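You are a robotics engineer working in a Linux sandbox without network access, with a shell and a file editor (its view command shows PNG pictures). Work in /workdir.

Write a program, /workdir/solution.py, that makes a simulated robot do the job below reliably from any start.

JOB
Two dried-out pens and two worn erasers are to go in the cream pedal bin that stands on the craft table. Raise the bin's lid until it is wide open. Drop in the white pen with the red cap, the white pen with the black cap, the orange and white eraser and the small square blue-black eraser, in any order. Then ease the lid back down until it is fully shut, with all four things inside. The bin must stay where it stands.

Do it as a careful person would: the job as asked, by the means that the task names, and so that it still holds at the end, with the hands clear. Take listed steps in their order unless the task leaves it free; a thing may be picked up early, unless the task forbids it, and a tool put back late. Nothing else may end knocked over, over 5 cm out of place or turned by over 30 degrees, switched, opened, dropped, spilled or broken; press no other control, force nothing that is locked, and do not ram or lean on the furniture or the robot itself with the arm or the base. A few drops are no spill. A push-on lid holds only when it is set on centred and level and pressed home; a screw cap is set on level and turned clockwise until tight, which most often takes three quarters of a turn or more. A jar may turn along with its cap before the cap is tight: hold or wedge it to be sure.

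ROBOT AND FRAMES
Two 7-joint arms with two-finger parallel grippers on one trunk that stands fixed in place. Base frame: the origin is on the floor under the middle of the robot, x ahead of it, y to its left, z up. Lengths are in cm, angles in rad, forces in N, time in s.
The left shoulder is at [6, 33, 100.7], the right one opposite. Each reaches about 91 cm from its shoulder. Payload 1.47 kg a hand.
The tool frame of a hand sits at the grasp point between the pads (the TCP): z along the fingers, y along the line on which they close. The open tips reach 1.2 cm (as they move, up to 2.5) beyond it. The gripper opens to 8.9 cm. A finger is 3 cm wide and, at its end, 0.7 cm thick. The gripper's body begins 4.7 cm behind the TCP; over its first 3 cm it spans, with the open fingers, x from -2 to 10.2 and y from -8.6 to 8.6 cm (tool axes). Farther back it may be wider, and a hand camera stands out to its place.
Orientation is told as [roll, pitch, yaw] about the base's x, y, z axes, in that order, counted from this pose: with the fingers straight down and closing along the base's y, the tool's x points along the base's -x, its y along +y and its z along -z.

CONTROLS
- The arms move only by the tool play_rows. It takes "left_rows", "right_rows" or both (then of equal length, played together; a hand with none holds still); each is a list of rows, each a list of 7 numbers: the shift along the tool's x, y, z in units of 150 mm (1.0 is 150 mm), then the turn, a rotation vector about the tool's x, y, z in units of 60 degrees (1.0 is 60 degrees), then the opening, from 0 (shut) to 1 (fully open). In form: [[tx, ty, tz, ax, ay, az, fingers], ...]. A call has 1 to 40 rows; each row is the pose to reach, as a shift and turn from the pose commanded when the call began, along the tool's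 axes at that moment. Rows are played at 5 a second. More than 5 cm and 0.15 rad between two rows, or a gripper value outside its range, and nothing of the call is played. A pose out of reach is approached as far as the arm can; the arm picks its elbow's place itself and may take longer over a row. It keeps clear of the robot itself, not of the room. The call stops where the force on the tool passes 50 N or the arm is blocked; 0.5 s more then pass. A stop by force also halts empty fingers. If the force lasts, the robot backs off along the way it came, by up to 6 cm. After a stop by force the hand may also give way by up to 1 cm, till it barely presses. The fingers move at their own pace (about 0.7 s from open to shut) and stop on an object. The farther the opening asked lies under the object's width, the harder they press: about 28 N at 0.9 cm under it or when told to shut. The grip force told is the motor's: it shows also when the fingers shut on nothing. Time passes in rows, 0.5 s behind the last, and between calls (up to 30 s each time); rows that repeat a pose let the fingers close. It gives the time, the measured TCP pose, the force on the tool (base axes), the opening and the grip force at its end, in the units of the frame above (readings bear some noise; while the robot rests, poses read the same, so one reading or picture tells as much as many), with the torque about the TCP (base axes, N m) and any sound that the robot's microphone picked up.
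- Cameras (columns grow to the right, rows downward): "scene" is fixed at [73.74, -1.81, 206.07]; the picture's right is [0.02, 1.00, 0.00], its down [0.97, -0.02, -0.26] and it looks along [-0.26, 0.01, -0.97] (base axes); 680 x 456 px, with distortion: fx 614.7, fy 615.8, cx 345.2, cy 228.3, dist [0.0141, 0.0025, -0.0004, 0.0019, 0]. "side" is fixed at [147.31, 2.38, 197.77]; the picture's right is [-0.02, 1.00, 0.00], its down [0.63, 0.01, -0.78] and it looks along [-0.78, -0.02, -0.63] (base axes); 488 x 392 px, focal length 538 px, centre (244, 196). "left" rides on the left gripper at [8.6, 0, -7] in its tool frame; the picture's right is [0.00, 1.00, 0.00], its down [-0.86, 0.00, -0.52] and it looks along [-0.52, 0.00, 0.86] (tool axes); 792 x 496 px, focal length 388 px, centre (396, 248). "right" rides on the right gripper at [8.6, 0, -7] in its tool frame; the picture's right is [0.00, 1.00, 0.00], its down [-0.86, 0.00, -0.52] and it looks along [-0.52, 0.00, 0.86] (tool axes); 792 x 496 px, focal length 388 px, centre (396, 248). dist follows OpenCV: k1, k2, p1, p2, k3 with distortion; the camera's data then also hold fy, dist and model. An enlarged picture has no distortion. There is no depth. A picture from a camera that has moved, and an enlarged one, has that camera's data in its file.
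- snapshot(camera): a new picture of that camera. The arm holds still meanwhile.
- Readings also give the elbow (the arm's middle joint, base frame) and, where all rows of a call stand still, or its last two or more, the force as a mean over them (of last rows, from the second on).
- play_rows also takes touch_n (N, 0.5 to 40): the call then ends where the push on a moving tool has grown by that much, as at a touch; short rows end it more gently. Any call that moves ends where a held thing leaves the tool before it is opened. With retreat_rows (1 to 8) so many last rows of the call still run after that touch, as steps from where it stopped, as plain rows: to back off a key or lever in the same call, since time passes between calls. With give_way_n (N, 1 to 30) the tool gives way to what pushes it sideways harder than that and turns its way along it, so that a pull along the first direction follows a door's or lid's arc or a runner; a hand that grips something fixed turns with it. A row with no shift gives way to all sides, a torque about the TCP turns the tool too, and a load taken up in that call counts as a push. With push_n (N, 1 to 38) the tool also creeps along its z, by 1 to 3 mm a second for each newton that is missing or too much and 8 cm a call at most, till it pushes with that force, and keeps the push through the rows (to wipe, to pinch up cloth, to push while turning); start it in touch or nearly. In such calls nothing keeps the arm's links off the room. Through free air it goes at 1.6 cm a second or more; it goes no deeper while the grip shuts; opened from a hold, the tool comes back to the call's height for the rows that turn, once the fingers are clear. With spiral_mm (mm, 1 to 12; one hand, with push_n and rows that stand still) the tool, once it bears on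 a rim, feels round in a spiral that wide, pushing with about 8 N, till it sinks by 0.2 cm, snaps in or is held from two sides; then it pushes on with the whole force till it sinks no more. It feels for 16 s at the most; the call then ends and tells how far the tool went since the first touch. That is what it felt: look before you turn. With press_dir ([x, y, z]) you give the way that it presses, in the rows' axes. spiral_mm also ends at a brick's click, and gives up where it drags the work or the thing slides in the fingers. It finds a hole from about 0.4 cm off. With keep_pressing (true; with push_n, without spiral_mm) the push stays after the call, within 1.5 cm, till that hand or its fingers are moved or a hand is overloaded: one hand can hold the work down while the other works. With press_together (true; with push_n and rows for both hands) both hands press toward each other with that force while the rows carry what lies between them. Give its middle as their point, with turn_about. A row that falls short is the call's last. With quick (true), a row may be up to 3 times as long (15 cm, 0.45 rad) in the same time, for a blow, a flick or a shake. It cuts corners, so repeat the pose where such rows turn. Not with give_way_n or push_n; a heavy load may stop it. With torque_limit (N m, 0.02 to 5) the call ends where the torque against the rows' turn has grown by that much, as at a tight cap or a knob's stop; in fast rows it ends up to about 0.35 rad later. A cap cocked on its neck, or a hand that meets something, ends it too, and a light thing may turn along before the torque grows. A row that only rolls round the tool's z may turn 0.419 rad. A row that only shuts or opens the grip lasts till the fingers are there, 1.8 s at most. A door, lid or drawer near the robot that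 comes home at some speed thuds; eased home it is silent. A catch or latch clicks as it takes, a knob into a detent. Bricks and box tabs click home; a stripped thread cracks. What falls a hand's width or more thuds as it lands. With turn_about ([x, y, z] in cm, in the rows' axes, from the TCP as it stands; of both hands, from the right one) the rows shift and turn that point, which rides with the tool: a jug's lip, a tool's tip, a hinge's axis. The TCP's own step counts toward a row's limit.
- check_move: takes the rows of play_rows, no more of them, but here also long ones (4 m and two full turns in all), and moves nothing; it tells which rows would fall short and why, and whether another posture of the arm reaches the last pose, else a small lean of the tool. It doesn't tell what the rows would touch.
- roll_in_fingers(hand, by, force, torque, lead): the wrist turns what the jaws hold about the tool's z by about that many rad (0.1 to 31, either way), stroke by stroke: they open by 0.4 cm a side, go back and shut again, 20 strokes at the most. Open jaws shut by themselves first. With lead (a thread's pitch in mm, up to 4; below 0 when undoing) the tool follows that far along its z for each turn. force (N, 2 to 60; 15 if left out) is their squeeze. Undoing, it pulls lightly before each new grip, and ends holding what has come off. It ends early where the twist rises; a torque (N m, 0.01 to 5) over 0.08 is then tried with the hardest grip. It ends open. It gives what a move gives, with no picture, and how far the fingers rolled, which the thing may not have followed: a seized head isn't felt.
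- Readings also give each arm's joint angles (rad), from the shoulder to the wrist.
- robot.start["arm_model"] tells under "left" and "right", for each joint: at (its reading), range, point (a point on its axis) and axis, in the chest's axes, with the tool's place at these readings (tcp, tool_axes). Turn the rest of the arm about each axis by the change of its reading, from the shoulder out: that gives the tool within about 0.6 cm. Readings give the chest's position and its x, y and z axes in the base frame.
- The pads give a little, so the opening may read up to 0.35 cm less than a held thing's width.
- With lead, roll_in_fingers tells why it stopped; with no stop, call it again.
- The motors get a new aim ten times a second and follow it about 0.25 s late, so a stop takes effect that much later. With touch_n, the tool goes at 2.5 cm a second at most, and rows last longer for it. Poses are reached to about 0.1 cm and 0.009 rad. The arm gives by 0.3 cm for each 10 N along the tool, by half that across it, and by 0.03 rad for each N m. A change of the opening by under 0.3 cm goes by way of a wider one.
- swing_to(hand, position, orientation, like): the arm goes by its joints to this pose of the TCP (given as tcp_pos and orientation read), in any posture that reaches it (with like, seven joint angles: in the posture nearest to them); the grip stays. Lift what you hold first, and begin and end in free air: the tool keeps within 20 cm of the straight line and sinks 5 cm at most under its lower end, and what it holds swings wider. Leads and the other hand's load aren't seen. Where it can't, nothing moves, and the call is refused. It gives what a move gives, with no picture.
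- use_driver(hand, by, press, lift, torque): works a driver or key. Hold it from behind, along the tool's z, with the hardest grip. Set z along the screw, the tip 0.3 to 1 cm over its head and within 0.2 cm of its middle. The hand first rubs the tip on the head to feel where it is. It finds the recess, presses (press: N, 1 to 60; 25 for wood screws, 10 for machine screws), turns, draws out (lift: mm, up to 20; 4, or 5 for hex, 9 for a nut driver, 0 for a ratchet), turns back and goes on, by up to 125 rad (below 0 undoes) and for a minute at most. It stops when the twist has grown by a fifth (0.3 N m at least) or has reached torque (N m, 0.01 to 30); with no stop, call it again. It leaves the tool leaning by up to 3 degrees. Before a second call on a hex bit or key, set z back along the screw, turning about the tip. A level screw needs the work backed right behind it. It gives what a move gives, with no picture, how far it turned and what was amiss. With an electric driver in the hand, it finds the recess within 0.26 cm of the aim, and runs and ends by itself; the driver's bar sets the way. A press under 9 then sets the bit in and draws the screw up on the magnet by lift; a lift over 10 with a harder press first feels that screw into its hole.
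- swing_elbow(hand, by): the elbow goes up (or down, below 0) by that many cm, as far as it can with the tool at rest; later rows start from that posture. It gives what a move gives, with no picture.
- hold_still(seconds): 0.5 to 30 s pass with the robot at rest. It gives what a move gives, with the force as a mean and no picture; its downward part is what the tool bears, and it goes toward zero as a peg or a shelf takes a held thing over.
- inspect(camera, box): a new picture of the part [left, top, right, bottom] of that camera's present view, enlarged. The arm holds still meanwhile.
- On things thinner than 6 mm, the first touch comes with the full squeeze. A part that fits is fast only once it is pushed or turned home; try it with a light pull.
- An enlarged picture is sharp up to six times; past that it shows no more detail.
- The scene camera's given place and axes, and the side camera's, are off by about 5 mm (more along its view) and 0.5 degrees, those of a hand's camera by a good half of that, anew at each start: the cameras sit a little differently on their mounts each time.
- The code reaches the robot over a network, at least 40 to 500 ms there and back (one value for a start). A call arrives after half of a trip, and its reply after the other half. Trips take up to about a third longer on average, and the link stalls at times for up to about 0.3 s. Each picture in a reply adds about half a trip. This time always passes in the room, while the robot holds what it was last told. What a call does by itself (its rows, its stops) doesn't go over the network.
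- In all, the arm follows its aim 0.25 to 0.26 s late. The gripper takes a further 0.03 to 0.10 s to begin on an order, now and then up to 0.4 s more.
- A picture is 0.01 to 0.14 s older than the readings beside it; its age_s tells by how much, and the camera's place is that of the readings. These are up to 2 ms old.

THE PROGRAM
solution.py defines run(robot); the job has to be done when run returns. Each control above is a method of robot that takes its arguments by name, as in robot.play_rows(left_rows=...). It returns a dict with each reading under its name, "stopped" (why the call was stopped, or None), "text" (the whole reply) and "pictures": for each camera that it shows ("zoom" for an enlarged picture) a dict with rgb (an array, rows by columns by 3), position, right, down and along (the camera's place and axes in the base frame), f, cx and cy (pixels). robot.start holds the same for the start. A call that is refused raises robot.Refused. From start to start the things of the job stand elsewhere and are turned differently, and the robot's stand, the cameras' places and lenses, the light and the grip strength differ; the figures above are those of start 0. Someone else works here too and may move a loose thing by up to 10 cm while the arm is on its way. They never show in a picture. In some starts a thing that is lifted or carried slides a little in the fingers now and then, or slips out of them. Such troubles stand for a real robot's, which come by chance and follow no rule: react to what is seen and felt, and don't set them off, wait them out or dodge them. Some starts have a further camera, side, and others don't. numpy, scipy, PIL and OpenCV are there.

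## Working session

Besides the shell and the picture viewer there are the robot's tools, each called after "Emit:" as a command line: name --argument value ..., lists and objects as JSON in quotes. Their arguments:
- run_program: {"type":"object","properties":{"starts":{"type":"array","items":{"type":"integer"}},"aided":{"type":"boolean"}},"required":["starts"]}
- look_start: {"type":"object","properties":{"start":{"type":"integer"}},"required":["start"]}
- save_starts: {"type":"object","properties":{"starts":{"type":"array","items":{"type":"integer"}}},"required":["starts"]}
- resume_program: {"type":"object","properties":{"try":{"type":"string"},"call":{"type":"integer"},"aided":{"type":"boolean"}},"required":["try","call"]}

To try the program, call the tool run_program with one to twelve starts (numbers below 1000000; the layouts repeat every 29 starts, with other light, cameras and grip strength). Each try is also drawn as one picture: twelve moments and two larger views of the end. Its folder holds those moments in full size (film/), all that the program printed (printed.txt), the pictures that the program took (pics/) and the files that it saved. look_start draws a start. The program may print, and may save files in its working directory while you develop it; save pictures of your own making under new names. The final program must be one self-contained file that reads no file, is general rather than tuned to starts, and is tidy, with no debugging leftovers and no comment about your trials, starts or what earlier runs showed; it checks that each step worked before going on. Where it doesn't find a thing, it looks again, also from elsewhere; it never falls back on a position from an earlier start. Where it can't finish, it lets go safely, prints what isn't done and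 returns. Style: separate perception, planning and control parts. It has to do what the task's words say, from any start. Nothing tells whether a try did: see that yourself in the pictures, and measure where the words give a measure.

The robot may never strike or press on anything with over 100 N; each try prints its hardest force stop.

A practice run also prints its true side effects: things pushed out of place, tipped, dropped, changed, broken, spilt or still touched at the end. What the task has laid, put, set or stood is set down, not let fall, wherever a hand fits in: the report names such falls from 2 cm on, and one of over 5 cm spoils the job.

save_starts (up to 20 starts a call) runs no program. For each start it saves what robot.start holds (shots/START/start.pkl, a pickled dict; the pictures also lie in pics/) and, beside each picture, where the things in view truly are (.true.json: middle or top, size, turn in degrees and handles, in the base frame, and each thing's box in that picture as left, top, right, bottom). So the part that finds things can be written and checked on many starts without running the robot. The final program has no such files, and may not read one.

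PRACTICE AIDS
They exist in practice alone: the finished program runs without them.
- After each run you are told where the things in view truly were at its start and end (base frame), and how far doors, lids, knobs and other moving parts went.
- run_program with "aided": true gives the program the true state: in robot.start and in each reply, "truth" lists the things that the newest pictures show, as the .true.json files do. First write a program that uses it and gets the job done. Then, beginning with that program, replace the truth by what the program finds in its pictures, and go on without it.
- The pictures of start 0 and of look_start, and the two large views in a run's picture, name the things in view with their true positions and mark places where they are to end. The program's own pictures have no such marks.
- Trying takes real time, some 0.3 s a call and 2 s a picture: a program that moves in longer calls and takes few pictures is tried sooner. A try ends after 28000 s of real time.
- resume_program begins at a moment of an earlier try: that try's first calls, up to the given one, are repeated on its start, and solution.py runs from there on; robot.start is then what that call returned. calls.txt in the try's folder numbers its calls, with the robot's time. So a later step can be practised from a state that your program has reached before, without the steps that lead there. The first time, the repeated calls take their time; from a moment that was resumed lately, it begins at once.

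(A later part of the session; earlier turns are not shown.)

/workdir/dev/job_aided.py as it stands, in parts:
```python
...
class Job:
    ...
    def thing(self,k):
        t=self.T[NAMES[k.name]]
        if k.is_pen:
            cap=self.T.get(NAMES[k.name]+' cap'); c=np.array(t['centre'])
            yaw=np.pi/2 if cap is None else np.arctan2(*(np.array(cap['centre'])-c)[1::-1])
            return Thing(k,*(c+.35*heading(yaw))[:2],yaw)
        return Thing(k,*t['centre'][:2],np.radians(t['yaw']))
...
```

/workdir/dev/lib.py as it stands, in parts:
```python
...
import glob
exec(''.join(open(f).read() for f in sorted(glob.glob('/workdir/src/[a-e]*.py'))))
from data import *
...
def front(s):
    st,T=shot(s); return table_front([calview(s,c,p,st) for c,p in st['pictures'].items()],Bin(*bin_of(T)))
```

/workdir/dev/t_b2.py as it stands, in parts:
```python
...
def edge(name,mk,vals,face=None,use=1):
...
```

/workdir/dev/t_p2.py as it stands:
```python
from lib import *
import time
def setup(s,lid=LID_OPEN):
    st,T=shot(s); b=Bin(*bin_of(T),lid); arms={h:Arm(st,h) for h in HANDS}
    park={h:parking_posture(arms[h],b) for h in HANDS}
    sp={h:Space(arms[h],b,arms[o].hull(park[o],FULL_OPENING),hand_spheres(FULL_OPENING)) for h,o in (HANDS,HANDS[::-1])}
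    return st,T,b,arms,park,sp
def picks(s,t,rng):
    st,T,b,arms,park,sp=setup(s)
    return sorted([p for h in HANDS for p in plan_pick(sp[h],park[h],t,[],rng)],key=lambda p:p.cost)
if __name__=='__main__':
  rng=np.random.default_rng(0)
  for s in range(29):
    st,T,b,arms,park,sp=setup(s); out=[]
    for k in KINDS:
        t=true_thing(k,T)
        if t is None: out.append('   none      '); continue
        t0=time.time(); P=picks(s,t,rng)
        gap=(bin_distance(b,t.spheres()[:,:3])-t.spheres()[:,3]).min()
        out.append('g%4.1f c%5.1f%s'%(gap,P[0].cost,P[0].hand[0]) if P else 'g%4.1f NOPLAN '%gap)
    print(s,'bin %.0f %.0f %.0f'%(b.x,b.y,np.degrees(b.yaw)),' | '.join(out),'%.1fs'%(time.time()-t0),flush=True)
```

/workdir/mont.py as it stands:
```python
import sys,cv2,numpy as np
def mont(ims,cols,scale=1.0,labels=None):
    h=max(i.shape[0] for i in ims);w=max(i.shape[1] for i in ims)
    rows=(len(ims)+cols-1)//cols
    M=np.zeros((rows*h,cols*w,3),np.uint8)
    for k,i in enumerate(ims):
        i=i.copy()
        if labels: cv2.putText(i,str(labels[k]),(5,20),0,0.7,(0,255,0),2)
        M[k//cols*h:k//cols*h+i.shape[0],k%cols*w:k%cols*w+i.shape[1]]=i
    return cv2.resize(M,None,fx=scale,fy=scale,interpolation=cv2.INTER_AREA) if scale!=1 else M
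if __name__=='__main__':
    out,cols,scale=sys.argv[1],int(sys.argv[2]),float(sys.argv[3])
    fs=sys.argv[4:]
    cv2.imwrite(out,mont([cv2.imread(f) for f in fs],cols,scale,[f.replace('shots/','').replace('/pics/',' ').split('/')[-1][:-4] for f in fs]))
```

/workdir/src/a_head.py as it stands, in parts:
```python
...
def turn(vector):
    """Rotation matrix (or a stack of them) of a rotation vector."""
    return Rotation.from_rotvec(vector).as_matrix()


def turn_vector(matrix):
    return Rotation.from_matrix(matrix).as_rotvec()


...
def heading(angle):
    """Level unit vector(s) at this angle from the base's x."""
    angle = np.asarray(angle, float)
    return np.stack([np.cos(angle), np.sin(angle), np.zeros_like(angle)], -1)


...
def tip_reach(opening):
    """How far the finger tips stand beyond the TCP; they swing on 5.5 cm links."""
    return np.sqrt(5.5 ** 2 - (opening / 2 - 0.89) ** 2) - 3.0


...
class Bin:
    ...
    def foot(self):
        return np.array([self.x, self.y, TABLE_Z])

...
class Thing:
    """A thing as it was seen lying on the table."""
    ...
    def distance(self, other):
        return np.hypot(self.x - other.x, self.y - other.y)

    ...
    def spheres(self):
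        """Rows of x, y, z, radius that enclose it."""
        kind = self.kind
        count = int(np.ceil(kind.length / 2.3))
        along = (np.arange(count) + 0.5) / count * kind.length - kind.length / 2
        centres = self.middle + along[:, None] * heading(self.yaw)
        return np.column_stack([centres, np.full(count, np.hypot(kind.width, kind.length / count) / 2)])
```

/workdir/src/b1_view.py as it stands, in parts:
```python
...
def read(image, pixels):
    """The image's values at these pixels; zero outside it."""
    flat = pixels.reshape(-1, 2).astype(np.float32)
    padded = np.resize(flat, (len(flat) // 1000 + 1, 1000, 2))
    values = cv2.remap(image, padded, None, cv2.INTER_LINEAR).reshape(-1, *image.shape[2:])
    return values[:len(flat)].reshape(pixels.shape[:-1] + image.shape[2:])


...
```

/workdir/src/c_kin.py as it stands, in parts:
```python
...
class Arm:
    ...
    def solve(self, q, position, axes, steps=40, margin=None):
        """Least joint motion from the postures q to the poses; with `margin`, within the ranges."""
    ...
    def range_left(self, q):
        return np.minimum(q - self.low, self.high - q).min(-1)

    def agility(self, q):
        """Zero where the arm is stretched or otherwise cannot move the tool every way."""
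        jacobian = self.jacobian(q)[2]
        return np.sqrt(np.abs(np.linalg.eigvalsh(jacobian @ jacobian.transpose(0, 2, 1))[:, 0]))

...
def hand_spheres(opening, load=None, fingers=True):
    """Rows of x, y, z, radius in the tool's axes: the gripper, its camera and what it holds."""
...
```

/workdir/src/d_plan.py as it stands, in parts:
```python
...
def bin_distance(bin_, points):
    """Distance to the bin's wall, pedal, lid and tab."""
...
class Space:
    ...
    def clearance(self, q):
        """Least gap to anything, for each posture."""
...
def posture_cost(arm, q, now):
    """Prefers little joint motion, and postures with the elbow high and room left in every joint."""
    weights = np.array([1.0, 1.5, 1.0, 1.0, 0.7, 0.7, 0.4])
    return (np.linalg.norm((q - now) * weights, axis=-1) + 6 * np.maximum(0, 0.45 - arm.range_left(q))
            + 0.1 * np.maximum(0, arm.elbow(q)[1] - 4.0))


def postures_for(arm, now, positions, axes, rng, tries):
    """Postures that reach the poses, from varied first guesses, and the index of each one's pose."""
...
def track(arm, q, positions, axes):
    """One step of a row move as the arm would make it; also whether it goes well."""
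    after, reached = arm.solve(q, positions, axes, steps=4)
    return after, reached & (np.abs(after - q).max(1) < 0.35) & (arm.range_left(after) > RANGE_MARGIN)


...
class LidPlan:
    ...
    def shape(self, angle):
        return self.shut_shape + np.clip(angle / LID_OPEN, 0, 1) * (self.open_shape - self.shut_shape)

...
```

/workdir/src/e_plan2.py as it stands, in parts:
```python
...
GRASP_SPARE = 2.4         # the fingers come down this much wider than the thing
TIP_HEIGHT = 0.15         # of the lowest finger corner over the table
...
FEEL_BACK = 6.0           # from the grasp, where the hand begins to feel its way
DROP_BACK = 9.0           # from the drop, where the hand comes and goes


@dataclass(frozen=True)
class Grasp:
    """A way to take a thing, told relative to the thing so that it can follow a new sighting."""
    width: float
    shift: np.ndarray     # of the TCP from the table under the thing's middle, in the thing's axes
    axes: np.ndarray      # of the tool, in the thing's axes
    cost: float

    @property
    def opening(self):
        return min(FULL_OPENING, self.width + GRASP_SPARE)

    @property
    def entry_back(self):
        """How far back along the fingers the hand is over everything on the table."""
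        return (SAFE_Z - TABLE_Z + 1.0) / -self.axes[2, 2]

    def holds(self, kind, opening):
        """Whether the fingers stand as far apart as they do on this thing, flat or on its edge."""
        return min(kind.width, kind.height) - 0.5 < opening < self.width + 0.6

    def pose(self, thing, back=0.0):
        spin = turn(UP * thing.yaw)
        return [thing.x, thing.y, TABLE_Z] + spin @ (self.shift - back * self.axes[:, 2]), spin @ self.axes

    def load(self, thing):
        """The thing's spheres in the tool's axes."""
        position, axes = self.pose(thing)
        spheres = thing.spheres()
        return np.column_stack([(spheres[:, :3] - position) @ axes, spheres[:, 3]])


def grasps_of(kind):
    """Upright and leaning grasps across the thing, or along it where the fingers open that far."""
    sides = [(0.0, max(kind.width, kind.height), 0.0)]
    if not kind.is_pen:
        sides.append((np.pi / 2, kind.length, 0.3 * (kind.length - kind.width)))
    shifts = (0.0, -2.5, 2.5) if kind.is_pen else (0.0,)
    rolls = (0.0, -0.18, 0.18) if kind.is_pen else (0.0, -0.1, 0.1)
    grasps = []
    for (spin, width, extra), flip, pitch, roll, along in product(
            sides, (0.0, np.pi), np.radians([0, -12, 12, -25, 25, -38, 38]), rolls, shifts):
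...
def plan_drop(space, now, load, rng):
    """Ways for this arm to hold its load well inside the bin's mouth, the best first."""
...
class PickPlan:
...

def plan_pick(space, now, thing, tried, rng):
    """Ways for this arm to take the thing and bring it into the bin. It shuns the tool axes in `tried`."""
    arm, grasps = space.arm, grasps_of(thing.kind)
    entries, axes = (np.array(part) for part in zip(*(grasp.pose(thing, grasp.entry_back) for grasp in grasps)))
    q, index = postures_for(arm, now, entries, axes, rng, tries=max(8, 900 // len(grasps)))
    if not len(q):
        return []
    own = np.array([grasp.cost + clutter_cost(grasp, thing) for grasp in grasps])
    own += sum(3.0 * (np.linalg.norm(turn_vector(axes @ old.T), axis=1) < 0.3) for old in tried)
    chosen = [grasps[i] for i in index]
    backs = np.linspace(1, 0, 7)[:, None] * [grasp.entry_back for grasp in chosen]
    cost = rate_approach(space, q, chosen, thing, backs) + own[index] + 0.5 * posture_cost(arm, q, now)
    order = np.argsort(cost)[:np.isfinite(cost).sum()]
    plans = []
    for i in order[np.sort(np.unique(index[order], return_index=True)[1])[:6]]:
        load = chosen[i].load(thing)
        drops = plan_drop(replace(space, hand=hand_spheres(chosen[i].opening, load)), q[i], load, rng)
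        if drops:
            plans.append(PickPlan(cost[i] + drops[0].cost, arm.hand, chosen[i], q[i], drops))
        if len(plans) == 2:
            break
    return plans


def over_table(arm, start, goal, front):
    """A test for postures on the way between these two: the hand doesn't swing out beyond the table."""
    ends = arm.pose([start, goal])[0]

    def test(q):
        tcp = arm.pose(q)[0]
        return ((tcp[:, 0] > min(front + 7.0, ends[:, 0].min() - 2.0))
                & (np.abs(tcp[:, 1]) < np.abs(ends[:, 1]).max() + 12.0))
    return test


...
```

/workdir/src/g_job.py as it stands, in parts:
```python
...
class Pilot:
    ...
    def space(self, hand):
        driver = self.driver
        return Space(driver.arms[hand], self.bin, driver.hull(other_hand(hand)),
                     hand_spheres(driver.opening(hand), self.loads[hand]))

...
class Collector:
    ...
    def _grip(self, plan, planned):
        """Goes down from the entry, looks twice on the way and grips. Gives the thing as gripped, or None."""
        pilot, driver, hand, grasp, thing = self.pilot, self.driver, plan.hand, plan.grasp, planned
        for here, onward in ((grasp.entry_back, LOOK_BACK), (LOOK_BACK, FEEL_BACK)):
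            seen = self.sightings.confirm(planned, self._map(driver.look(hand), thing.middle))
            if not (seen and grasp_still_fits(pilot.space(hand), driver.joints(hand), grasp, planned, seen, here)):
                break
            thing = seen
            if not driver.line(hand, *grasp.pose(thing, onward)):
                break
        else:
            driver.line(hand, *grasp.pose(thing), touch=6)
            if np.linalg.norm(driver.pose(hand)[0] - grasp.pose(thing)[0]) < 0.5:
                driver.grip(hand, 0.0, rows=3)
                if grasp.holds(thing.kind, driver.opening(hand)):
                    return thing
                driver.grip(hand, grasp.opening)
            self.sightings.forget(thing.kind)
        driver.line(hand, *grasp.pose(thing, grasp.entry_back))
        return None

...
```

View /workdir/runs/023_start76/pics/126_left.png

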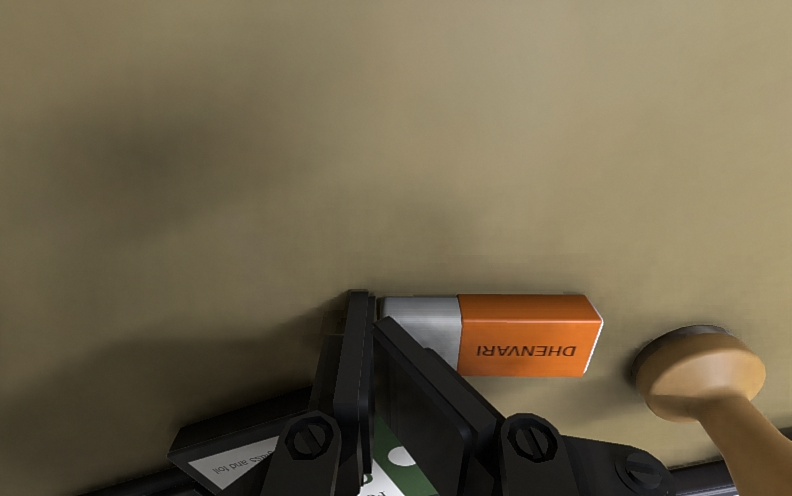

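```bash
cd /workdir && mkdir -p dev/old && cp -r src dev/old/src_v2 && cat > dev/t_p4.py <<'E'
"""Random placements near the bin: how often is there a pick plan, and at what cost."""
import sys,os
if len(sys.argv)>2: os.environ['SRC']=sys.argv[2]
from t_p2 import *
part=int(sys.argv[1]); out=[]
for n in range(part,240,2):
    rng=np.random.default_rng(n); s=n%29; k=KINDS[[0,2,3][n%3]]
    st,T,b,arms,park,sp=setup(s); f=front(s)
    while True:
        xy=b.foot[:2]+rng.uniform(-27,27,2); t=Thing(k,*xy,rng.uniform(0,6.28),1.,np.zeros((0,2)))
        S=t.spheres(); gap=(bin_distance(b,S[:,:3])-k.width/2).min()
        if 0.3<gap<7 and S[:,0].min()>f+1.5 and np.linalg.norm(xy-b.foot[:2])>13 and xy[0]<max(b.x+6,68): break
    t0=time.time(); P=picks(s,t,rng)
    out.append((n,s,k.name[:6],gap,xy[0]-b.x,xy[0],P[0].cost if P else np.inf,time.time()-t0))
pickle.dump(out,open('/tmp/p4_%d.pkl'%part,'wb'))
E
cat > dev/t_p4s.py <<'E'
import pickle,numpy as np
R=sum((pickle.load(open('/tmp/p4_%d.pkl'%p,'rb')) for p in (0,1)),[])
for name in ('pen wi','orange','blue-b'):
    for lo,hi in ((0,2),(2,4),(4,7)):
        c=np.array([r[6] for r in R if r[2]==name and lo<r[3]<=hi]); print(name,lo,hi,'n',len(c),'noplan',np.isinf(c).sum(),'median %.1f'%np.median(c))
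print('time',np.mean([r[7] for r in R]),max(r[7] for r in R))
print([(r[0],r[2][0],round(r[3],1),round(r[4]),round(r[5])) for r in R if np.isinf(r[6])])
E
sed -i "s#glob.glob('/workdir/src/\[a-e\]\*.py')#glob.glob(os.environ.get('SRC','/workdir/src')+'/[a-e]*.py')#" dev/lib.py && head -3 dev/lib.py && cd dev && export OMP_NUM_THREADS=1 OPENBLAS_NUM_THREADS=1 && (python t_p4.py 0 & python t_p4.py 1; wait) && python t_p4s.py
```

```text
import sys,os; sys.path.insert(0,'/workdir/dev'); sys.path.insert(0,'/workdir')
import glob
exec(''.join(open(f).read() for f in sorted(glob.glob(os.environ.get('SRC','/workdir/src')+'/[a-e]*.py'))))
pen wi 0 2 n 20 noplan 5 median 5.4
pen wi 2 4 n 29 noplan 0 median 3.7
pen wi 4 7 n 31 noplan 1 median 3.4
orange 0 2 n 12 noplan 6 median inf
orange 2 4 n 24 noplan 1 median 4.5
orange 4 7 n 44 noplan 0 median 3.2
blue-b 0 2 n 26 noplan 13 median inf
blue-b 2 4 n 24 noplan 1 median 5.1
blue-b 4 7 n 30 noplan 0 median 2.9
time 1.2645368059476216 2.060124397277832
[(0, 'p', np.float64(0.8), 7, 66), (14, 'b', np.float64(1.1), 8, 67), (38, 'b', np.float64(0.5), -1, 51), (46, 'o', np.float64(1.9), 7, 67), (58, 'o', np.float64(1.9), -3, 56), (70, 'o', np.float64(1.3), -10, 44), (76, 'o', np.float64(0.5), -9, 39), (80, 'b', np.float64(0.5), 7, 51), (118, 'o', np.float64(0.4), 6, 64), (140, 'b', np.float64(0.7), -2, 44), (188, 'b', np.float64(0.7), -5, 54), (192, 'p', np.float64(1.1), -13, 36), (194, 'b', np.float64(0.7), -11, 51), (212, 'b', np.float64(0.4), -14, 38), (234, 'p', np.float64(0.7), 2, 60), (13, 'o', np.float64(3.4), 17, 67), (23, 'b', np.float64(0.5), 7, 60), (61, 'o', np.float64(1.4), -7, 47), (63, 'p', np.float64(0.5), -7, 46), (65, 'b', np.float64(0.7), -11, 46), (101, 'b', np.float64(0.3), 0, 59), (167, 'b', np.float64(0.4), -7, 37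), (185, 'b', np.float64(0.9), -15, 41), (207, 'p', np.float64(4.1), 4, 55), (209, 'b', np.float64(3.4), 14, 65), (213, 'p', np.float64(0.7), 8, 58), (227, 'b', np.float64(0.7), -7, 39)]
```

```bash
cd /workdir && python - <<'E'
s=open('src/e_plan2.py').read()
a=s.index('@dataclass(frozen=True)\nclass Grasp:')
b=s.index('@dataclass(frozen=True)\nclass DropPlan:')
new='''class Grasp:
    """A way to take a thing, told relative to the thing so that it can follow a new sighting.

    The fingers close across the thing, turned by so many `quarter` turns. `shape` holds five shares,
    from -1 to 1, of the most that they stand askew, pitch, roll, leave the middle and come down narrower."""

    def __init__(self, kind, quarter, shape):
        self.kind, self.quarter, self.shape = kind, quarter, shape
        width, depth = (kind.length, kind.width) if quarter % 2 else (max(kind.width, kind.height), kind.length)
        most = [0.55, 0.85, min(0.2, 0.58 / (width + FINGER_THICKNESS)), max(0.9, depth / 3), 1.0]
        self.skew, pitch, roll, off, narrower = shape * most
        cos, sin = np.cos(self.skew), np.abs(np.sin(self.skew))
        self.thinnest = kind.length if quarter % 2 else min(kind.width, kind.height)
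        self.span = min((width + 2 * FINGER_HALF_WIDTH * sin) / cos, width * cos + depth * sin)
        self.opening = min(FULL_OPENING, round(2 * (self.span + GRASP_SPARE - abs(narrower))) / 2)
        self.axes = turn(UP * (quarter * np.pi / 2 + self.skew)) @ FINGERS_DOWN @ turn([0, pitch, 0]) @ turn([roll, 0, 0])
        self.grip_point = off * heading(quarter * np.pi / 2)
        self.shift = self.grip_point + self._over_grip_point(max(width - 0.3, 1.8))
        self.entry_back = (SAFE_Z - TABLE_Z + 1.0) / -self.axes[2, 2]     # from here the hand is over everything
        self.cost = (0.3 * max(0, self.thinnest - kind.width) + 7 * abs(self.skew) + 6 * pitch ** 2 + 25 * abs(roll)
                     + 2.2 * abs(shape[3]) + 3 * abs(narrower))

    def _over_grip_point(self, shut):
        """Where the TCP stands, so that the tips pass just over the table and the pads' low part meets the thing."""
        drops = [np.abs(self.axes[2]) @ [FINGER_HALF_WIDTH, opening / 2 + FINGER_THICKNESS, tip_reach(opening)]
                 for opening in (shut, self.opening)]
        height = TIP_HEIGHT + max(drops)
        pad = (PAD + [0, 0, tip_reach(shut)]) @ self.axes.T
        touch = pad[pad[:, 2] <= max(0.8 * self.kind.height - height, pad[:, 2].min())].mean(0)
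        return np.array([-touch[0], -touch[1], height])

    def varied(self, spread, rng):
        change = spread * rng.normal(size=5) * (rng.random(5) < 0.5)
        return Grasp(self.kind, self.quarter, np.clip(self.shape + change, -1, 1))

    def holds(self, opening):
        """Whether the fingers stand as far apart as they do on the thing, flat or on its edge."""
        return self.thinnest - 0.6 < opening < self.span + 0.6

    def pose(self, thing, back=0.0):
        spin = turn(UP * thing.yaw)
        return [thing.x, thing.y, TABLE_Z] + spin @ (self.shift - back * self.axes[:, 2]), spin @ self.axes

    def gripped(self, thing):
        """The thing's spheres once the fingers have turned it square to themselves."""
        x, y, _ = thing.middle + (turn(UP * thing.yaw) - turn(UP * (thing.yaw + self.skew))) @ self.grip_point
        return replace(thing, x=x, y=y, yaw=thing.yaw + self.skew).spheres()

    def load(self, thing):
        """The gripped thing's spheres in the tool's axes."""
        (position, axes), spheres = self.pose(thing), self.gripped(thing)
        return np.column_stack([(spheres[:, :3] - position) @ axes, spheres[:, 3]])


def random_grasps(kind, count, rng):
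    """Mostly plain grasps; along the thing too, where the fingers open that far."""
    quarters = rng.choice([0, 2] if kind.is_pen else [0, 1, 2, 3], count)
    shapes = rng.uniform(-1, 1, (count, 5)) * (rng.random((count, 5)) < [0.3, 0.75, 0.3, 0.3, 0.1])
    return [Grasp(kind, quarter, shape) for quarter, shape in zip(quarters, shapes)]


def entry_poses(grasps, thing):
    return [np.array(part) for part in zip(*(grasp.pose(thing, grasp.entry_back) for grasp in grasps))]


def clutter_cost(grasp, thing):
    """How much the low parts of the hand, and the thing as it is turned, would stand over other things."""
    position, axes = grasp.pose(thing)
    hand = hand_spheres(grasp.opening)
    spheres = np.vstack([np.column_stack([position + hand[:, :3] @ axes.T, hand[:, 3]]),
                         grasp.gripped(thing) * [1, 1, 1, 0.3]])
    beside = np.linalg.norm(spheres[:, None, :2] - thing.clutter, axis=-1).min(1, initial=np.inf) - spheres[:, 3]
    weight = np.interp(spheres[:, 2] - spheres[:, 3] - TABLE_Z, [1.5, 3.0, 6.0, 10.0], [12.0, 5.0, 2.0, 0.0])
    return float((weight * np.clip(1.0 - beside, 0, 1.5)).max())


def rate_approach(space, q, grasps, thing, backs):
    """Follows the grasps through these distances (steps, N) from the thing. Over NO_WAY where that fails."""
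    arm = space.arm
    positions, axes = (np.array(part) for part in zip(*(grasp.pose(thing) for grasp in grasps)))
    openings, loads = np.array([grasp.opening for grasp in grasps]), np.array([grasp.gripped(thing) for grasp in grasps])
    load_gap = min(0.5 + thing.kind.width / 2, bin_distance(space.bin, thing.spheres()[:, :3]).min() - 0.1)
    worst, sound = np.full((len(q), 3), np.inf), np.ones(len(q), bool)
    for back in backs:
        shifts = -np.reshape(back, (-1, 1)) * axes[:, :, 2]
        q, good = track(arm, q, positions + shifts, axes)
        gap = np.empty(len(q))
        for opening in set(openings):
            low = replace(space, hand=hand_spheres(opening), hand_floor=TABLE_Z - 1.0)
            gap[openings == opening] = low.clearance(q[openings == opening])
        worst = np.minimum(worst, np.column_stack([gap, arm.range_left(q), arm.agility(q)]))
        sound &= good & (bin_distance(space.bin, loads[..., :3] + shifts[:, None]).min(1) > load_gap)
    cost = np.maximum(0, [2.0, 0.35, 0.08] - worst) @ [4, 10, 60]
    return cost + NO_WAY * (2 * ~sound + (worst[:, 0] < 0.5) + (worst[:, 2] < 0.025))


def grasp_still_fits(space, q, grasp, planned, seen, back):
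    """Whether a grasp that was planned for one sighting does for a newer one, from `back` on down."""
    return (seen.distance(planned) < 3.0 and abs(seen.yaw - planned.yaw) < 0.35
            and clutter_cost(grasp, seen) < clutter_cost(grasp, planned) + 5.0
            and rate_approach(space, q[None], [grasp], seen, np.linspace(back, 0, 7))[0] < NO_WAY)


'''
s=s[:a]+new+s[b:]
a=s.index('def plan_pick(')
b=s.index('def over_table(')
new='''def rate_grasps(space, now, q, grasps, thing, tried):
    """The cost of each grasp from its posture at the entry. Tool axes like those in `tried` cost more."""
    axes = entry_poses(grasps, thing)[1]
    backs = np.linspace(1, 0, 7)[:, None] * [grasp.entry_back for grasp in grasps]
    own = {grasp: grasp.cost + clutter_cost(grasp, thing) for grasp in set(grasps)}
    again = sum(3.0 * (np.linalg.norm(turn_vector(axes @ old.T), axis=1) < 0.3) for old in tried)
    return (rate_approach(space, q, grasps, thing, backs) + [own[grasp] for grasp in grasps] + again
            + 0.5 * posture_cost(space.arm, q, now))


def plan_pick(space, now, thing, tried, rng):
    """Ways for this arm to take the thing and bring it into the bin, the best first.

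    Random grasps are rated, and the best ones are varied and rated again for a few rounds."""
    arm, grasps, rated = space.arm, random_grasps(thing.kind, 400, rng), []
    q, index = postures_for(arm, now, *entry_poses(grasps, thing), rng, tries=3)
    grasps = [grasps[i] for i in index]
    for _ in range(7 if grasps else 0):
        cost = rate_grasps(space, now, q, grasps, thing, tried)
        order = np.argsort(cost)[:30]
        rated += [(cost[i], grasps[i], q[i]) for i in order if cost[i] < NO_WAY]
        if cost.min() < 2.0:
            break
        parents, spreads = np.repeat(order, 8), np.tile(np.linspace(0, 1, 8), len(order))
        grasps = [grasps[i].varied(0.35 * spread, rng) for i, spread in zip(parents, spreads)]
        q, _ = arm.solve(q[parents] + 0.2 * spreads[:, None] * rng.normal(size=(len(parents), 7)),
                         *entry_poses(grasps, thing), steps=15, margin=RANGE_MARGIN + 0.1)
    plans, chosen = [], []
    for cost, grasp, posture in sorted(rated, key=lambda entry: entry[0]):
        if len(plans) < 2 and len(chosen) < 6 and all(np.abs(posture - other).max() > 0.5 for other in chosen):
            chosen.append(posture)
            load = grasp.load(thing)
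            drops = plan_drop(replace(space, hand=hand_spheres(grasp.opening, load)), posture, load, rng)
            plans += [PickPlan(cost + drops[0].cost, arm.hand, grasp, posture, drops)] if drops else []
    return plans


'''
s=s[:a]+new+s[b:]
s=s.replace('''DROP_BACK = 9.0           # from the drop, where the hand comes and goes
''','''DROP_BACK = 9.0           # from the drop, where the hand comes and goes
PAD = np.array(list(product(np.linspace(-1.4, 1.4, 15), (0.0,), np.linspace(-2.0, 0.0, 11))))    # from its tip
''')
open('src/e_plan2.py','w').write(s)
s=open('src/g_job.py').read()
s=s.replace("grasp.holds(thing.kind, driver.opening(hand))","grasp.holds(driver.opening(hand))")
open('src/g_job.py','w').write(s)
E
cd dev && export OMP_NUM_THREADS=1 OPENBLAS_NUM_THREADS=1 && (python t_p4.py 0 & python t_p4.py 1; wait) && python t_p4s.py | sed 's/np.float64//g'
```

```text
pen wi 0 2 n 20 noplan 3 median 4.0
pen wi 2 4 n 29 noplan 0 median 3.2
pen wi 4 7 n 31 noplan 0 median 3.1
orange 0 2 n 12 noplan 1 median 8.6
orange 2 4 n 24 noplan 1 median 4.4
orange 4 7 n 44 noplan 0 median 3.1
blue-b 0 2 n 26 noplan 2 median 8.6
blue-b 2 4 n 24 noplan 0 median 4.4
blue-b 4 7 n 30 noplan 0 median 2.8
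time 2.5076702098051706 3.9389710426330566
[(0, 'p', (0.8), 7, 66), (76, 'o', (0.5), -9, 39), (80, 'b', (0.5), 7, 51), (212, 'b', (0.4), -14, 38), (13, 'o', (3.4), 17, 67), (63, 'p', (0.5), -7, 46), (213, 'p', (0.7), 8, 58)]
```

```bash
cd /workdir && python - <<'E'
s=open('src/e_plan2.py').read()
s=s.replace("most = [0.55, 0.85,","most = [0.78, 0.85,")
old=s[s.index("    q, index = postures_for(arm, now, *entry_poses(grasps, thing), rng, tries=3)"):s.index("    plans, chosen = [], []")]
new='''    q, index = postures_for(arm, now, *entry_poses(grasps, thing), rng, tries=3)
    for _ in range(7 if len(q) else 0):
        grasps = [grasps[i] for i in index]
        cost = rate_grasps(space, now, q, grasps, thing, tried)
        order = np.argsort(cost)[:30]
        rated += [(cost[i], grasps[i], q[i]) for i in order if cost[i] < NO_WAY]
        if cost.min() < 2.0:
            break
        parents, spreads = np.repeat(order, 8), np.tile(np.linspace(0, 1, 8), len(order))
        grasps = [grasps[i].varied(0.35 * spread, rng) for i, spread in zip(parents, spreads)]
        q, reached = arm.solve(q[parents] + 0.2 * spreads[:, None] * rng.normal(size=(len(parents), 7)),
                               *entry_poses(grasps, thing), steps=15, margin=RANGE_MARGIN + 0.1)
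        q, index = q[reached], np.flatnonzero(reached)
'''
s=s.replace(old,new)
open('src/e_plan2.py','w').write(s)
E
cd dev && export OMP_NUM_THREADS=1 OPENBLAS_NUM_THREADS=1 && (python t_p4.py 0 & python t_p4.py 1; wait) && python t_p4s.py | sed 's/np.float64//g'; sed -i "s/'g%4.1f c%5.1f%s'%(gap,P\[0\].cost,P\[0\].hand\[0\])/'g%4.1f c%4.1f%s%d %s'%(gap,P[0].cost,P[0].hand[0],P[0].grasp.quarter%2,''.join('%3d'%x for x in P[0].grasp.shape*9.99))/" t_p2.py; python t_p2.py
```

```text
< truncated: earlier output is in /tmp/bash_jobs.1000/e359e2d3d08d/stdout >
an 0 median 3.1
blue-b 0 2 n 26 noplan 2 median 8.4
blue-b 2 4 n 24 noplan 0 median 4.4
blue-b 4 7 n 30 noplan 0 median 2.8
time 2.731658298770587 4.049417018890381
[(0, 'p', (0.8), 7, 66), (76, 'o', (0.5), -9, 39), (80, 'b', (0.5), 7, 51), (212, 'b', (0.4), -14, 38), (63, 'p', (0.5), -7, 46), (213, 'p', (0.7), 8, 58)]
0 bin 59 -1 13 g11.4 c 2.4l0   0  0  0  0  0 | g 7.6 c 3.6r0   0  0  0  0  0 | g 6.5 c 2.4l0   0  0  0  0  0 | g13.1 c 5.0r0   0  0  0  0  0 2.8s
1 bin 59 -11 -3 g10.8 c 3.9l0   0  0  0  0  0 | g14.6 c 3.2r0   0  0  0  0  0 | g23.8 c 3.5l0   0  0  0  0  0 | g13.3 c 2.8r0   0  0  0  0  0 1.7s
2 bin 58 1 -2 g 9.3 c 3.0l0   0  0  0  0  0 | g 8.8 c 3.4r0   0  0  0  0  0 | g17.3 c 2.9l0   0  0  0  0  0 | g19.5 c 3.5r1   0  0  0  0  0 2.5s
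3 bin 54 5 -175 g13.9 c 1.9r0   0  1  0  0  0 | g10.8 c 1.8l0   0  0  0  0  0 | g23.7 c 1.8l0   0  0  0  0  0 | g22.5 c 1.8r1   0  0  0  0  0 2.1s
4 bin 51 -0 -90 g15.6 c 1.7r0   0  1  0  0  0 | g12.6 c 2.3r0   0 -3  0  0  0 | g20.1 c 2.6l0   0  0  0  0  0 | g 2.3 c 2.3r1   0  0  0  0  0 2.7s
5 bin 53 -11 -173 g22.9 c 1.9r0   0  1  0  0  0 | g-0.8 c 1.7r0   0  0  0  0  0 | g28.8 c 2.2l0   0  0  0  0  0 | g 8.7 c 1.6r0   0  0  0  0  0 2.1s
6 bin 51 -5 -81 g11.7 c 3.4l0   0  0  0  0  0 | g 9.6 c 1.7r0   0  0  0  0  0 | g 3.2 c 1.7r0   0 -2  0  0  0 | g 6.2 c 1.5r1   0  0  0  0  0 2.7s
7 bin 56 -1 -3 g16.6 c 3.4l0   0 -1  0  0  0 | g12.1 c 3.6r0   0  0  0  0  0 | g11.7 c 3.1l0   0  0  0  0  0 | g20.2 c 2.3r0   0  0  0  0  0 2.4s
8 bin 57 -6 13 g13.5 c 2.4l0   0  0  0  0  0 | g 9.1 c 2.9r0   0  0  0  0  0 | g28.3 c 3.3l0   0  0  0  0  0 | g21.3 c 2.8r1   0  0  0  0  0 1.8s
9 bin 52 -12 -91 g25.0 c 2.0r0   0  1  0  0  0 | g 7.2 c 1.9r0   0 -1  0  0  0 | g31.4 c 2.3r0   0  2  0  0  0 | g 6.7 c 1.7r0   0  0  0  0  0 2.5s
10 bin 50 -10 105 g17.2 c 2.2r0   0  0  0  0  0 | g 5.8 c 1.9l0   0  0  0  0  0 | g 2.0 c 5.6l1   3  0  0  0  0 | g18.9 c 2.5l1   0  2  0  0  0 1.6s
11 bin 56 -14 -81 g22.6 c 1.7r0   0  0  0  0  0 | g 7.1 c 1.6r0   0  0  0  0  0 | g 8.5 c 3.9r1   0 -3  0  0  0 | g12.5 c 1.4r0   0  0  0  0  0 2.0s
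12 bin 54 -2 -102 g12.0 c 1.6r0   0  1  0  0  0 | g 9.1 c 2.1r0   0  0  0  0  0 | g13.6 c 2.2r0   0  3  0  0  0 | g18.1 c 1.8r0   0  0  0  0  0 2.5s
13 bin 50 -1 97 g11.7 c 2.1r0   0  1  0  0  0 | g11.2 c 1.9l0   0  0  0  0  0 | g11.7 c 1.9l0   0  0  0  0  0 | g23.5 c 2.4r1   0  0  0  0  0 2.4s
14 bin 59 -6 5 g23.4 c 3.5l0   0  0  0  0  0 | g 4.7 c 4.1r0   0  1  0  0  0 | g19.0 c 3.6l0   0  0  0  0  0 | g10.7 c 5.0r1   0  0  0  0  0 2.3s
15 bin 59 2 -7 g15.8 c 3.3l0   0  0  0  0  0 | g 9.3 c 2.9r0   0  0  0  0  0 | g11.4 c 3.0r0   0  3  0  0  0 | g12.5 c 3.4r0   0  0  0  0  0 1.7s
16 bin 65 -5 180 g18.5 c 2.3r0   0  2  0  0  0 | g 7.4 c 2.4r0   0  0  0  0  0 | g 6.4 c 2.1r0   0  0  0  0  0 | g 2.4 c 3.1l1   0  0  0  0  0 1.8s
17 bin 60 -30 180 g18.5 c 1.5r0   0  0  0  0  0 | g 7.4 c 1.6r0   0  0  0  0  0 | g 2.1 c 6.9r1  -2 -4 -1 -1  0 | g10.7 c 1.4r1   0  0  0  0  0 2.0s
18 bin 48 -1 -98 g11.4 c 2.4l0   0  0  0  0  0 | g 2.8 c 1.7r0   0  0  0  0  0 | g25.0 c 2.8l0   0  0  0  0  0 | g22.4 c 1.6r0   0  0  0  0  0 2.6s
19 bin 58 7 88 g 5.1 c 1.7l0   0  0  0  0  0 | g 2.1 c 3.3r0   0 -1  0  0  0 | g 0.3 c 6.5l0   6  0  0  0  0 | g23.5 c 3.4r0   0  0  0  0  0 2.0s
20 bin 62 10 15 g12.6 c 2.2l0   0  0  0  0  0 | g10.2 c 4.3l0   0 -1  1  0  0 | g 8.4 c 3.3l0   0 -3  0  0  0 | g23.2 c 4.3l0   0  1  0  0  0 1.6s
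21 bin 53 6 97 g 9.1 c 2.2l0   0  0  0  0  0 | g11.2 c 2.1l0   0  0  0  0  0 | g15.9 c 1.7l0   0  1  0  0  0 | g16.0 c 2.2l0   0 -2  0  0  0 1.8s
22 bin 44 5 88 g 3.6 c 1.9l0   0  0  0  0  0 | g 5.8 c 3.2r0   0  0  0  0  0 | g 3.9 c 1.5l0   0  1  0  0  0 | g24.1 c 2.8r0   0  0  0  0  0 2.4s
23 bin 53 -1 -92 g14.2 c 2.5r0   0  1  0  0  0 | g 9.1 c 1.8r0   0  0  0  0  0 | g 2.6 c 3.6l0   0 -2  0  0  0 | g19.3 c 1.7r0   0  1  0  0  0 1.6s
24 bin 46 6 109 g 3.6 c 1.5l0   0 -1  0  0  0 | g 7.6 c 2.5r0   0  0  0  0  0 | g16.8 c 1.6l0   0  0  0  0  0 | g26.5 c 2.4r1   0  0  0  0  0 2.5s
Still running in the background as job /tmp/bash_jobs.1000/e359e2d3d08d (pid 5470).
```

```bash
cd /workdir && tail -5 /tmp/bash_jobs.1000/e359e2d3d08d/stdout; for r in runs/019_* runs/020_* runs/021_*; do echo "$r: $(grep -B1 '94>0' $r/printed.txt | tr '\n' ' ' | grep -o 'w[0-9.]* <thud>[^w]*94>0\|NOPLAN[^w]*94>0' | tail -1) | open: $(head -2 $r/printed.txt | tr '\n' ' ' | grep -c thud)"; done; tail -22 runs/021_start71/calls.txt
```

```text
24 bin 46 6 109 g 3.6 c 1.5l0   0 -1  0  0  0 | g 7.6 c 2.5r0   0  0  0  0  0 | g16.8 c 1.6l0   0  0  0  0  0 | g26.5 c 2.4r1   0  0  0  0  0 2.5s
25 bin 57 -12 -87 g11.5 c 3.2r0   0  0  0  0  0 | g 4.3 c 1.8r0   0  0  0  1  0 | g27.0 c 3.4l0   0  0  0  0  0 | g 7.1 c 1.7r0   0  1  0  0  0 1.9s
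26 bin 67 -1 3 g16.7 c 3.7l0   0  0  0  0  0 | g12.9 c 4.4r0   0  0  0  0  0 | g10.5 c 4.4l0   0  2  0  0  0 | g13.3 c 4.7r0   0  0  0  0  0 2.3s
27 bin 59 3 -93 g15.6 c 2.3r0   0  2  0  0  0 | g 9.5 c 2.1r0   0  0  0  0  0 | g11.9 c 2.3l0   0  0  0  0  0 | g 9.7 c 1.8r1   0  0  0  0  0 1.7s
28 bin 63 5 -14 g10.8 c 3.8l0   0  0  0  0  0 | g 7.5 c 3.2r0   0  0  0  0  0 | g 4.8 c 5.8l0   0 -1  0  0  0 | g23.1 c 3.0r1   0  0  0  0  0 1.7s
runs/019_start58: w2.78 <thud> <thud>  ARC left c0.8 94>0 | open: 0
runs/019_start59: w2.79 <thud> <thud>  ARC right c0.7 94>0 | open: 0
runs/019_start60: w2.80 <thud> <thud>  ARC right c0.6 94>0 | open: 0
runs/020_start61: w2.79 <thud> <thud>  ARC left c1.2 94>0 | open: 0
runs/020_start62: w2.84 <thud> <thud>  ARC left c0.7 94>0 | open: 0
runs/020_start63: w2.77 <thud> <thud>  ARC left c1.7 94>0 | open: 0
runs/020_start64: w2.81 <thud> <thud>  ARC left c0.7 94>0 | open: 0
runs/020_start65: w2.79 <thud> <thud>  ARC right c0.6 94>0 | open: 0
runs/020_start66: w2.80 <thud> <thud>  ARC left c0.7 94>0 | open: 0
runs/020_start67: w2.83 <thud> <thud>  ARC left c0.7 94>0 | open: 0
runs/020_start68: w2.81 <thud>  ARC right c0.5 94>0 | open: 0
runs/021_start69: w2.80 <thud> <thud>  ARC right c0.7 94>0 | open: 0
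runs/021_start70: w2.82 <thud> <thud>  ARC left c0.5 94>0 | open: 0
runs/021_start71: w2.81 <thud> <thud>  ARC right c0.5 94>0 | open: 0
runs/021_start72: w2.79 <thud> <thud>  ARC left c0.9 94>0 | open: 0
runs/021_start73: w2.80 <thud> <thud>  ARC right c0.7 94>0 | open: 0
runs/021_start74: w2.81 <thud> <thud>  ARC right c7.2 94>0 | open: 0
runs/021_start75: w2.81 <thud>  ARC right c3.9 94>0 | open: 0
runs/021_start76: w2.80 <thud> <thud>  ARC left c0.6 94>0 | open: 0
runs/021_start77: NOPLAN plan_pick <thud>  ARC right c0.8 94>0 | open: 0
116 262.6 s swing_to
117 262.7 s snapshot
118 267.0 s play_rows
119 272.2 s play_rows
120 273.5 s swing_to
121 275.9 s play_rows
122 276.8 s swing_to
123 280.6 s play_rows
124 281.8 s play_rows
125 283.4 s play_rows
126 285.9 s play_rows
127 289.5 s play_rows
128 293.7 s play_rows
129 298.0 s play_rows
130 301.5 s play_rows
131 304.1 s play_rows
132 305.7 s play_rows
133 306.8 s play_rows
134 310.6 s play_rows
135 317.8 s play_rows
136 318.6 s swing_to
137 318.7 s snapshot
```

```bash
cd /workdir && cat > solution.py <<'E'
def run(robot):
    print([l for l in robot.start['text'].split('\n') if not l.startswith(('left','chest'))])
E
```

```text
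(no output)
```

Emit:
resume_program --try "021_start71" --call 132

```text
start 71: the program ran to its end; ended at 306 s after 0 calls; force stops 0; side effects: none; picture: runs/024_start71/film.png
truly, at the start (base frame, cm): pedal bin lid middle [49.8, -0.9, 112.3], turned to -0.0 degrees (shut 0.0, open 94.0); eraser middle [43.7, 31.2, 76.6], turned -63.0 degrees; pedal bin middle [49.8, -1.0, 93.2], turned -173.0 degrees; navy eraser block middle [35.5, -36.4, 76.6], turned 89.0 degrees; black fine liner middle [32.1, -24.7, 76.6], turned 0.0 degrees; red fine liner middle [31.0, 26.4, 76.6], turned 0.0 degrees
truly, at the end (base frame, cm): pedal bin lid middle [49.8, -0.9, 112.3], turned to -0.0 degrees (shut 0.0, open 94.0); eraser middle [55.8, 3.5, 79.0], turned 35.0 degrees; pedal bin middle [49.8, -1.0, 93.2], turned -173.0 degrees; navy eraser block middle [49.7, 0.1, 79.0], turned 109.0 degrees; black fine liner middle [48.5, 7.3, 79.0], turned 98.0 degrees; red fine liner middle [46.9, -5.3, 79.0], turned 9.0 degrees; pedal middle [48.1, 13.9, 79.9], turned to -0.0 degrees (shut 0.0, open 6.0); black fine liner cap middle [53.9, 7.9, 79.1], turned 98.0 degrees; red fine liner cap middle [46.0, 0.1, 79.0], turned 9.0 degrees; green ink pad middle [55.5, 24.5, 76.8], turned -84.0 degrees; green ink pad lid middle [54.0, 35.5, 76.6], turned -94.0 degrees; square stamp block middle [64.0, 26.5, 76.6], turned -99.0 degrees; snowflake stamp middle [63.5, 35.0, 77.2], turned -78.0 degrees; gem sticker sheet middle [68.5, 1.2, 76.0], turned -72.0 degrees
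truly, parts that move: pedal bin lid turns from 0 (shut) to 94 (open) degrees: -0 at the start, -0 to 94 on the way, -0 at the end; pedal turns from 0 (shut) to 6 (open) degrees: -0 at the start, -0 to -0 on the way, -0 at the end; heat tool switch slides from 0 (shut) to 8 (open) mm: 0 at the start, 0 to 0 on the way, 0 at the end; stamping platform lid turns from 0 (shut) to 115 (open) degrees: -0.2 at the start, -0.2 to -0.2 on the way, -0.2 at the end; stamp cleaner pump slides from 0 (shut) to 6 (open) mm: -0 at the start, -0 to -0 on the way, -0 at the end
['t: 305.7', 'right_tcp_pos: [44.61, 14.18, 111.12]', 'right_orientation: [1.568, 0.0, -2.18]', 'right_contact_force: [0.5, 0.6, -0.2]', 'right_torque: [-0.01, -0.02, -0.01]', 'right_gripper_width: 1.54', 'right_grasp_force: 0.0', 'right_joint angles: [1.201, 0.7, 0.19, 1.26, -1.529, 1.969, 0.414]', 'right_elbow: [13.2, -11.23, 119.75]', "right joints allow a turn about the tool's z of: [2.618, -3.316]", 'heard: thud']
```

```bash
cd /workdir && cat > solution.py <<'E'
import numpy as np
from scipy.spatial.transform import Rotation
def run(robot):
    R=robot.start
    A=Rotation.from_euler('xyz',R['right_orientation']).as_matrix()@np.diag([-1.,1,-1])
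    o=R['right_gripper_width']/8.87
    def go(d,v,touch=None):
        n=int(np.ceil(abs(d)/v*5)); out=[]
        for f in range(0,n,5):
            m=min(5,n-f)
            rows=[[*(np.array([0,0,d*(i+1)/n])@A/15),0,0,0,o] for i in range(m)] if v>.45 else None
            if rows is None:
                if f%40: continue
                m=min(40,n-f); rows=[[*(np.array([0,0,d*(i+1)/n])@A/15),0,0,0,o] for i in range(m)]
            r=robot.play_rows(right_rows=rows,**({'touch_n':touch} if touch else {}))
            out.append('%.2f%s'%(r['right_tcp_pos'][2],'THUD' if 'thud' in r['text'] else ''))
        return out
    def go1(d,v):
        n=int(np.ceil(abs(d)/v*5)); out=[]
        for f in range(0,n,40):
            m=min(40,n-f); r=robot.play_rows(right_rows=[[*(np.array([0,0,d*(i+1)/n])@A/15),0,0,0,o] for i in range(m)],touch_n=12)
            out.append('%.2f%s f%.1f'%(r['right_tcp_pos'][2],'THUD' if 'thud' in r['text'] else '',r['right_contact_force'][2]))
        return out
    print(R['right_tcp_pos'])
    for v in (0.15,0.3,0.45,0.6,0.8,1.0,1.3,1.7,2.2):
        print(v,go1(-1.66,v),go1(1.66,1.5))
    print('steps',[go1(-.1,.25) for i in range(17)])
E
```

```text
(no output)
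```

Emit:
resume_program --try "021_start71" --call 131

```text
start 71: the program ran to its end; ended at 372 s after 36 calls; force stops 0; side effects: none; picture: runs/025_start71/film.png
truly, at the start (base frame, cm): pedal bin lid middle [49.8, -0.9, 112.3], turned to -0.0 degrees (shut 0.0, open 94.0); eraser middle [43.7, 31.2, 76.6], turned -63.0 degrees; pedal bin middle [49.8, -1.0, 93.2], turned -173.0 degrees; navy eraser block middle [35.5, -36.4, 76.6], turned 89.0 degrees; black fine liner middle [32.1, -24.7, 76.6], turned 0.0 degrees; red fine liner middle [31.0, 26.4, 76.6], turned 0.0 degrees
truly, at the end (base frame, cm): pedal bin lid middle [49.8, -0.9, 112.3], turned to -0.0 degrees (shut 0.0, open 94.0); eraser middle [55.8, 3.5, 79.0], turned 35.0 degrees; pedal bin middle [49.8, -1.0, 93.2], turned -173.0 degrees; navy eraser block middle [49.7, 0.1, 79.0], turned 109.0 degrees; black fine liner middle [48.5, 7.3, 79.0], turned 98.0 degrees; red fine liner middle [46.9, -5.3, 79.0], turned 9.0 degrees; pedal middle [48.1, 13.9, 79.9], turned to -0.0 degrees (shut 0.0, open 6.0); black fine liner cap middle [53.9, 7.9, 79.1], turned 98.0 degrees; red fine liner cap middle [46.0, 0.1, 79.0], turned 9.0 degrees; green ink pad middle [55.5, 24.5, 76.8], turned -84.0 degrees; square stamp block middle [64.0, 26.5, 76.6], turned -99.0 degrees; green ink pad lid middle [54.0, 35.5, 76.6], turned -94.0 degrees; snowflake stamp middle [63.5, 35.0, 77.2], turned -78.0 degrees; gem sticker sheet middle [68.5, 1.2, 76.0], turned -72.0 degrees; silver gem sticker middle [68.8, -0.4, 76.1], turned 30.0 degrees
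truly, parts that move: pedal bin lid turns from 0 (shut) to 94 (open) degrees: -0 at the start, -0 to 94 on the way, -0 at the end; pedal turns from 0 (shut) to 6 (open) degrees: -0 at the start, -0 to -0 on the way, -0 at the end; heat tool switch slides from 0 (shut) to 8 (open) mm: 0 at the start, 0 to 0 on the way, 0 at the end; stamping platform lid turns from 0 (shut) to 115 (open) degrees: -0.2 at the start, -0.2 to -0.2 on the way, -0.2 at the end; stamp cleaner pump slides from 0 (shut) to 6 (open) mm: -0 at the start, -0 to -0 on the way, -0 at the end
[44.49, 14.12, 112.89]
0.15 ['111.73 f-0.4', '111.17 f-0.2'] ['112.81 f-1.2']
0.3 ['111.25 f0.5'] ['112.78 f-1.0']
0.45 ['111.19 f-0.8'] ['112.89 f-0.9']
0.6 ['111.19 f0.2'] ['112.78 f-2.1']
0.8 ['111.26 f0.0'] ['112.82 f-0.7']
1.0 ['111.13 f0.1'] ['113.01 f-1.1']
1.3 ['111.25 f-0.1'] ['112.86 f-1.0']
1.7 ['111.27 f0.0'] ['112.81 f-1.0']
2.2 ['111.21 f-0.1'] ['112.84 f-2.3']
steps [['112.84 f-1.4'], ['112.63 f-1.1'], ['112.55 f-1.1'], ['112.50 f-0.1'], ['112.35 f-1.6'], ['112.22 f0.0'], ['112.21 f-2.6'], ['112.06 f-0.7'], ['111.92 f0.0'], ['111.76 f-0.2'], ['111.65 f0.8'], ['111.53 f-1.0'], ['111.55 f0.7'], ['111.41 f0.3'], ['111.41 f0.7'], ['111.33 f-0.2'], ['111.17 f0.8']]
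```

```bash
cd /workdir && cat > solution.py <<'E'
import numpy as np
from scipy.spatial.transform import Rotation as Ro
def run(robot):
    R=robot.start
    A0=Ro.from_euler('xyz',R['right_orientation']).as_matrix()@np.diag([-1.,1,-1]); P0=np.array(R['right_tcp_pos'])
    o=R['right_gripper_width']/8.87
    y=np.radians(97); h=np.array([np.cos(y),np.sin(y),0]); H=np.array([49.8,-1,110.9])-12.5*h; ax=np.array([np.sin(y),-np.cos(y),0])
    def pose(a):
        M=Ro.from_rotvec(ax*np.radians(a-3.6)).as_matrix(); return H+M@(P0-H),M@A0
    cur=[3.6]
    def go(to,w,chunk=40):
        n=int(np.ceil(abs(to-cur[0])/w*5)); an=np.linspace(cur[0],to,n+1)[1:]; out=[]
        for f in range(0,n,chunk):
            p,A=pose(cur[0]); rows=[[*((pose(a)[0]-p)@A/15),*(Ro.from_matrix(A.T@pose(a)[1]).as_rotvec()/np.radians(60)),o] for a in an[f:f+chunk]]
            r=robot.play_rows(right_rows=rows); cur[0]=an[f:f+chunk][-1]
            if 'thud' in r['text']: out.append('THUD@%.1f'%cur[0])
        return out
    print(go(0,.3))
    for w in (.5,1,1.5,2,3,4,6):
        print('deg/s',w,'up',go(30,15),'down',go(6,10),go(0,w))
    print('where',go(30,15),[go(a,6) for a in (8,6,5,4,3.5,3,2.5,2,1.5,1,.5,0)])
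E
```

```text
(no output)
```

Emit:
resume_program --try "021_start71" --call 131

```text
start 71: the program ran to its end; ended at 405 s after 37 calls; force stops 0; side effects: none; picture: runs/026_start71/film.png
truly, at the start (base frame, cm): pedal bin lid middle [49.8, -0.9, 112.3], turned to -0.0 degrees (shut 0.0, open 94.0); eraser middle [43.7, 31.2, 76.6], turned -63.0 degrees; pedal bin middle [49.8, -1.0, 93.2], turned -173.0 degrees; navy eraser block middle [35.5, -36.4, 76.6], turned 89.0 degrees; black fine liner middle [32.1, -24.7, 76.6], turned 0.0 degrees; red fine liner middle [31.0, 26.4, 76.6], turned 0.0 degrees
truly, at the end (base frame, cm): pedal bin lid middle [49.8, -0.9, 112.3], turned to -0.0 degrees (shut 0.0, open 94.0); pedal bin middle [49.8, -1.0, 93.2], turned -173.0 degrees; pedal middle [48.1, 13.9, 79.9], turned to -0.0 degrees (shut 0.0, open 6.0); green ink pad middle [55.5, 24.5, 76.8], turned -84.0 degrees; square stamp block middle [64.0, 26.5, 76.6], turned -99.0 degrees; green ink pad lid middle [54.0, 35.5, 76.6], turned -94.0 degrees; snowflake stamp middle [63.5, 35.0, 77.2], turned -78.0 degrees; gem sticker sheet middle [68.5, 1.2, 76.0], turned -72.0 degrees
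truly, parts that move: pedal bin lid turns from 0 (shut) to 94 (open) degrees: -0 at the start, -0 to 28.7 on the way, -0 at the end; pedal turns from 0 (shut) to 6 (open) degrees: -0 at the start, -0 to -0 on the way, -0 at the end
[]
deg/s 0.5 up [] down [] []
deg/s 1 up [] down [] []
deg/s 1.5 up [] down [] []
deg/s 2 up [] down [] []
deg/s 3 up [] down [] []
deg/s 4 up [] down [] []
deg/s 6 up [] down [] []
where [] [[], [], [], [], [], [], [], [], [], [], [], []]
```

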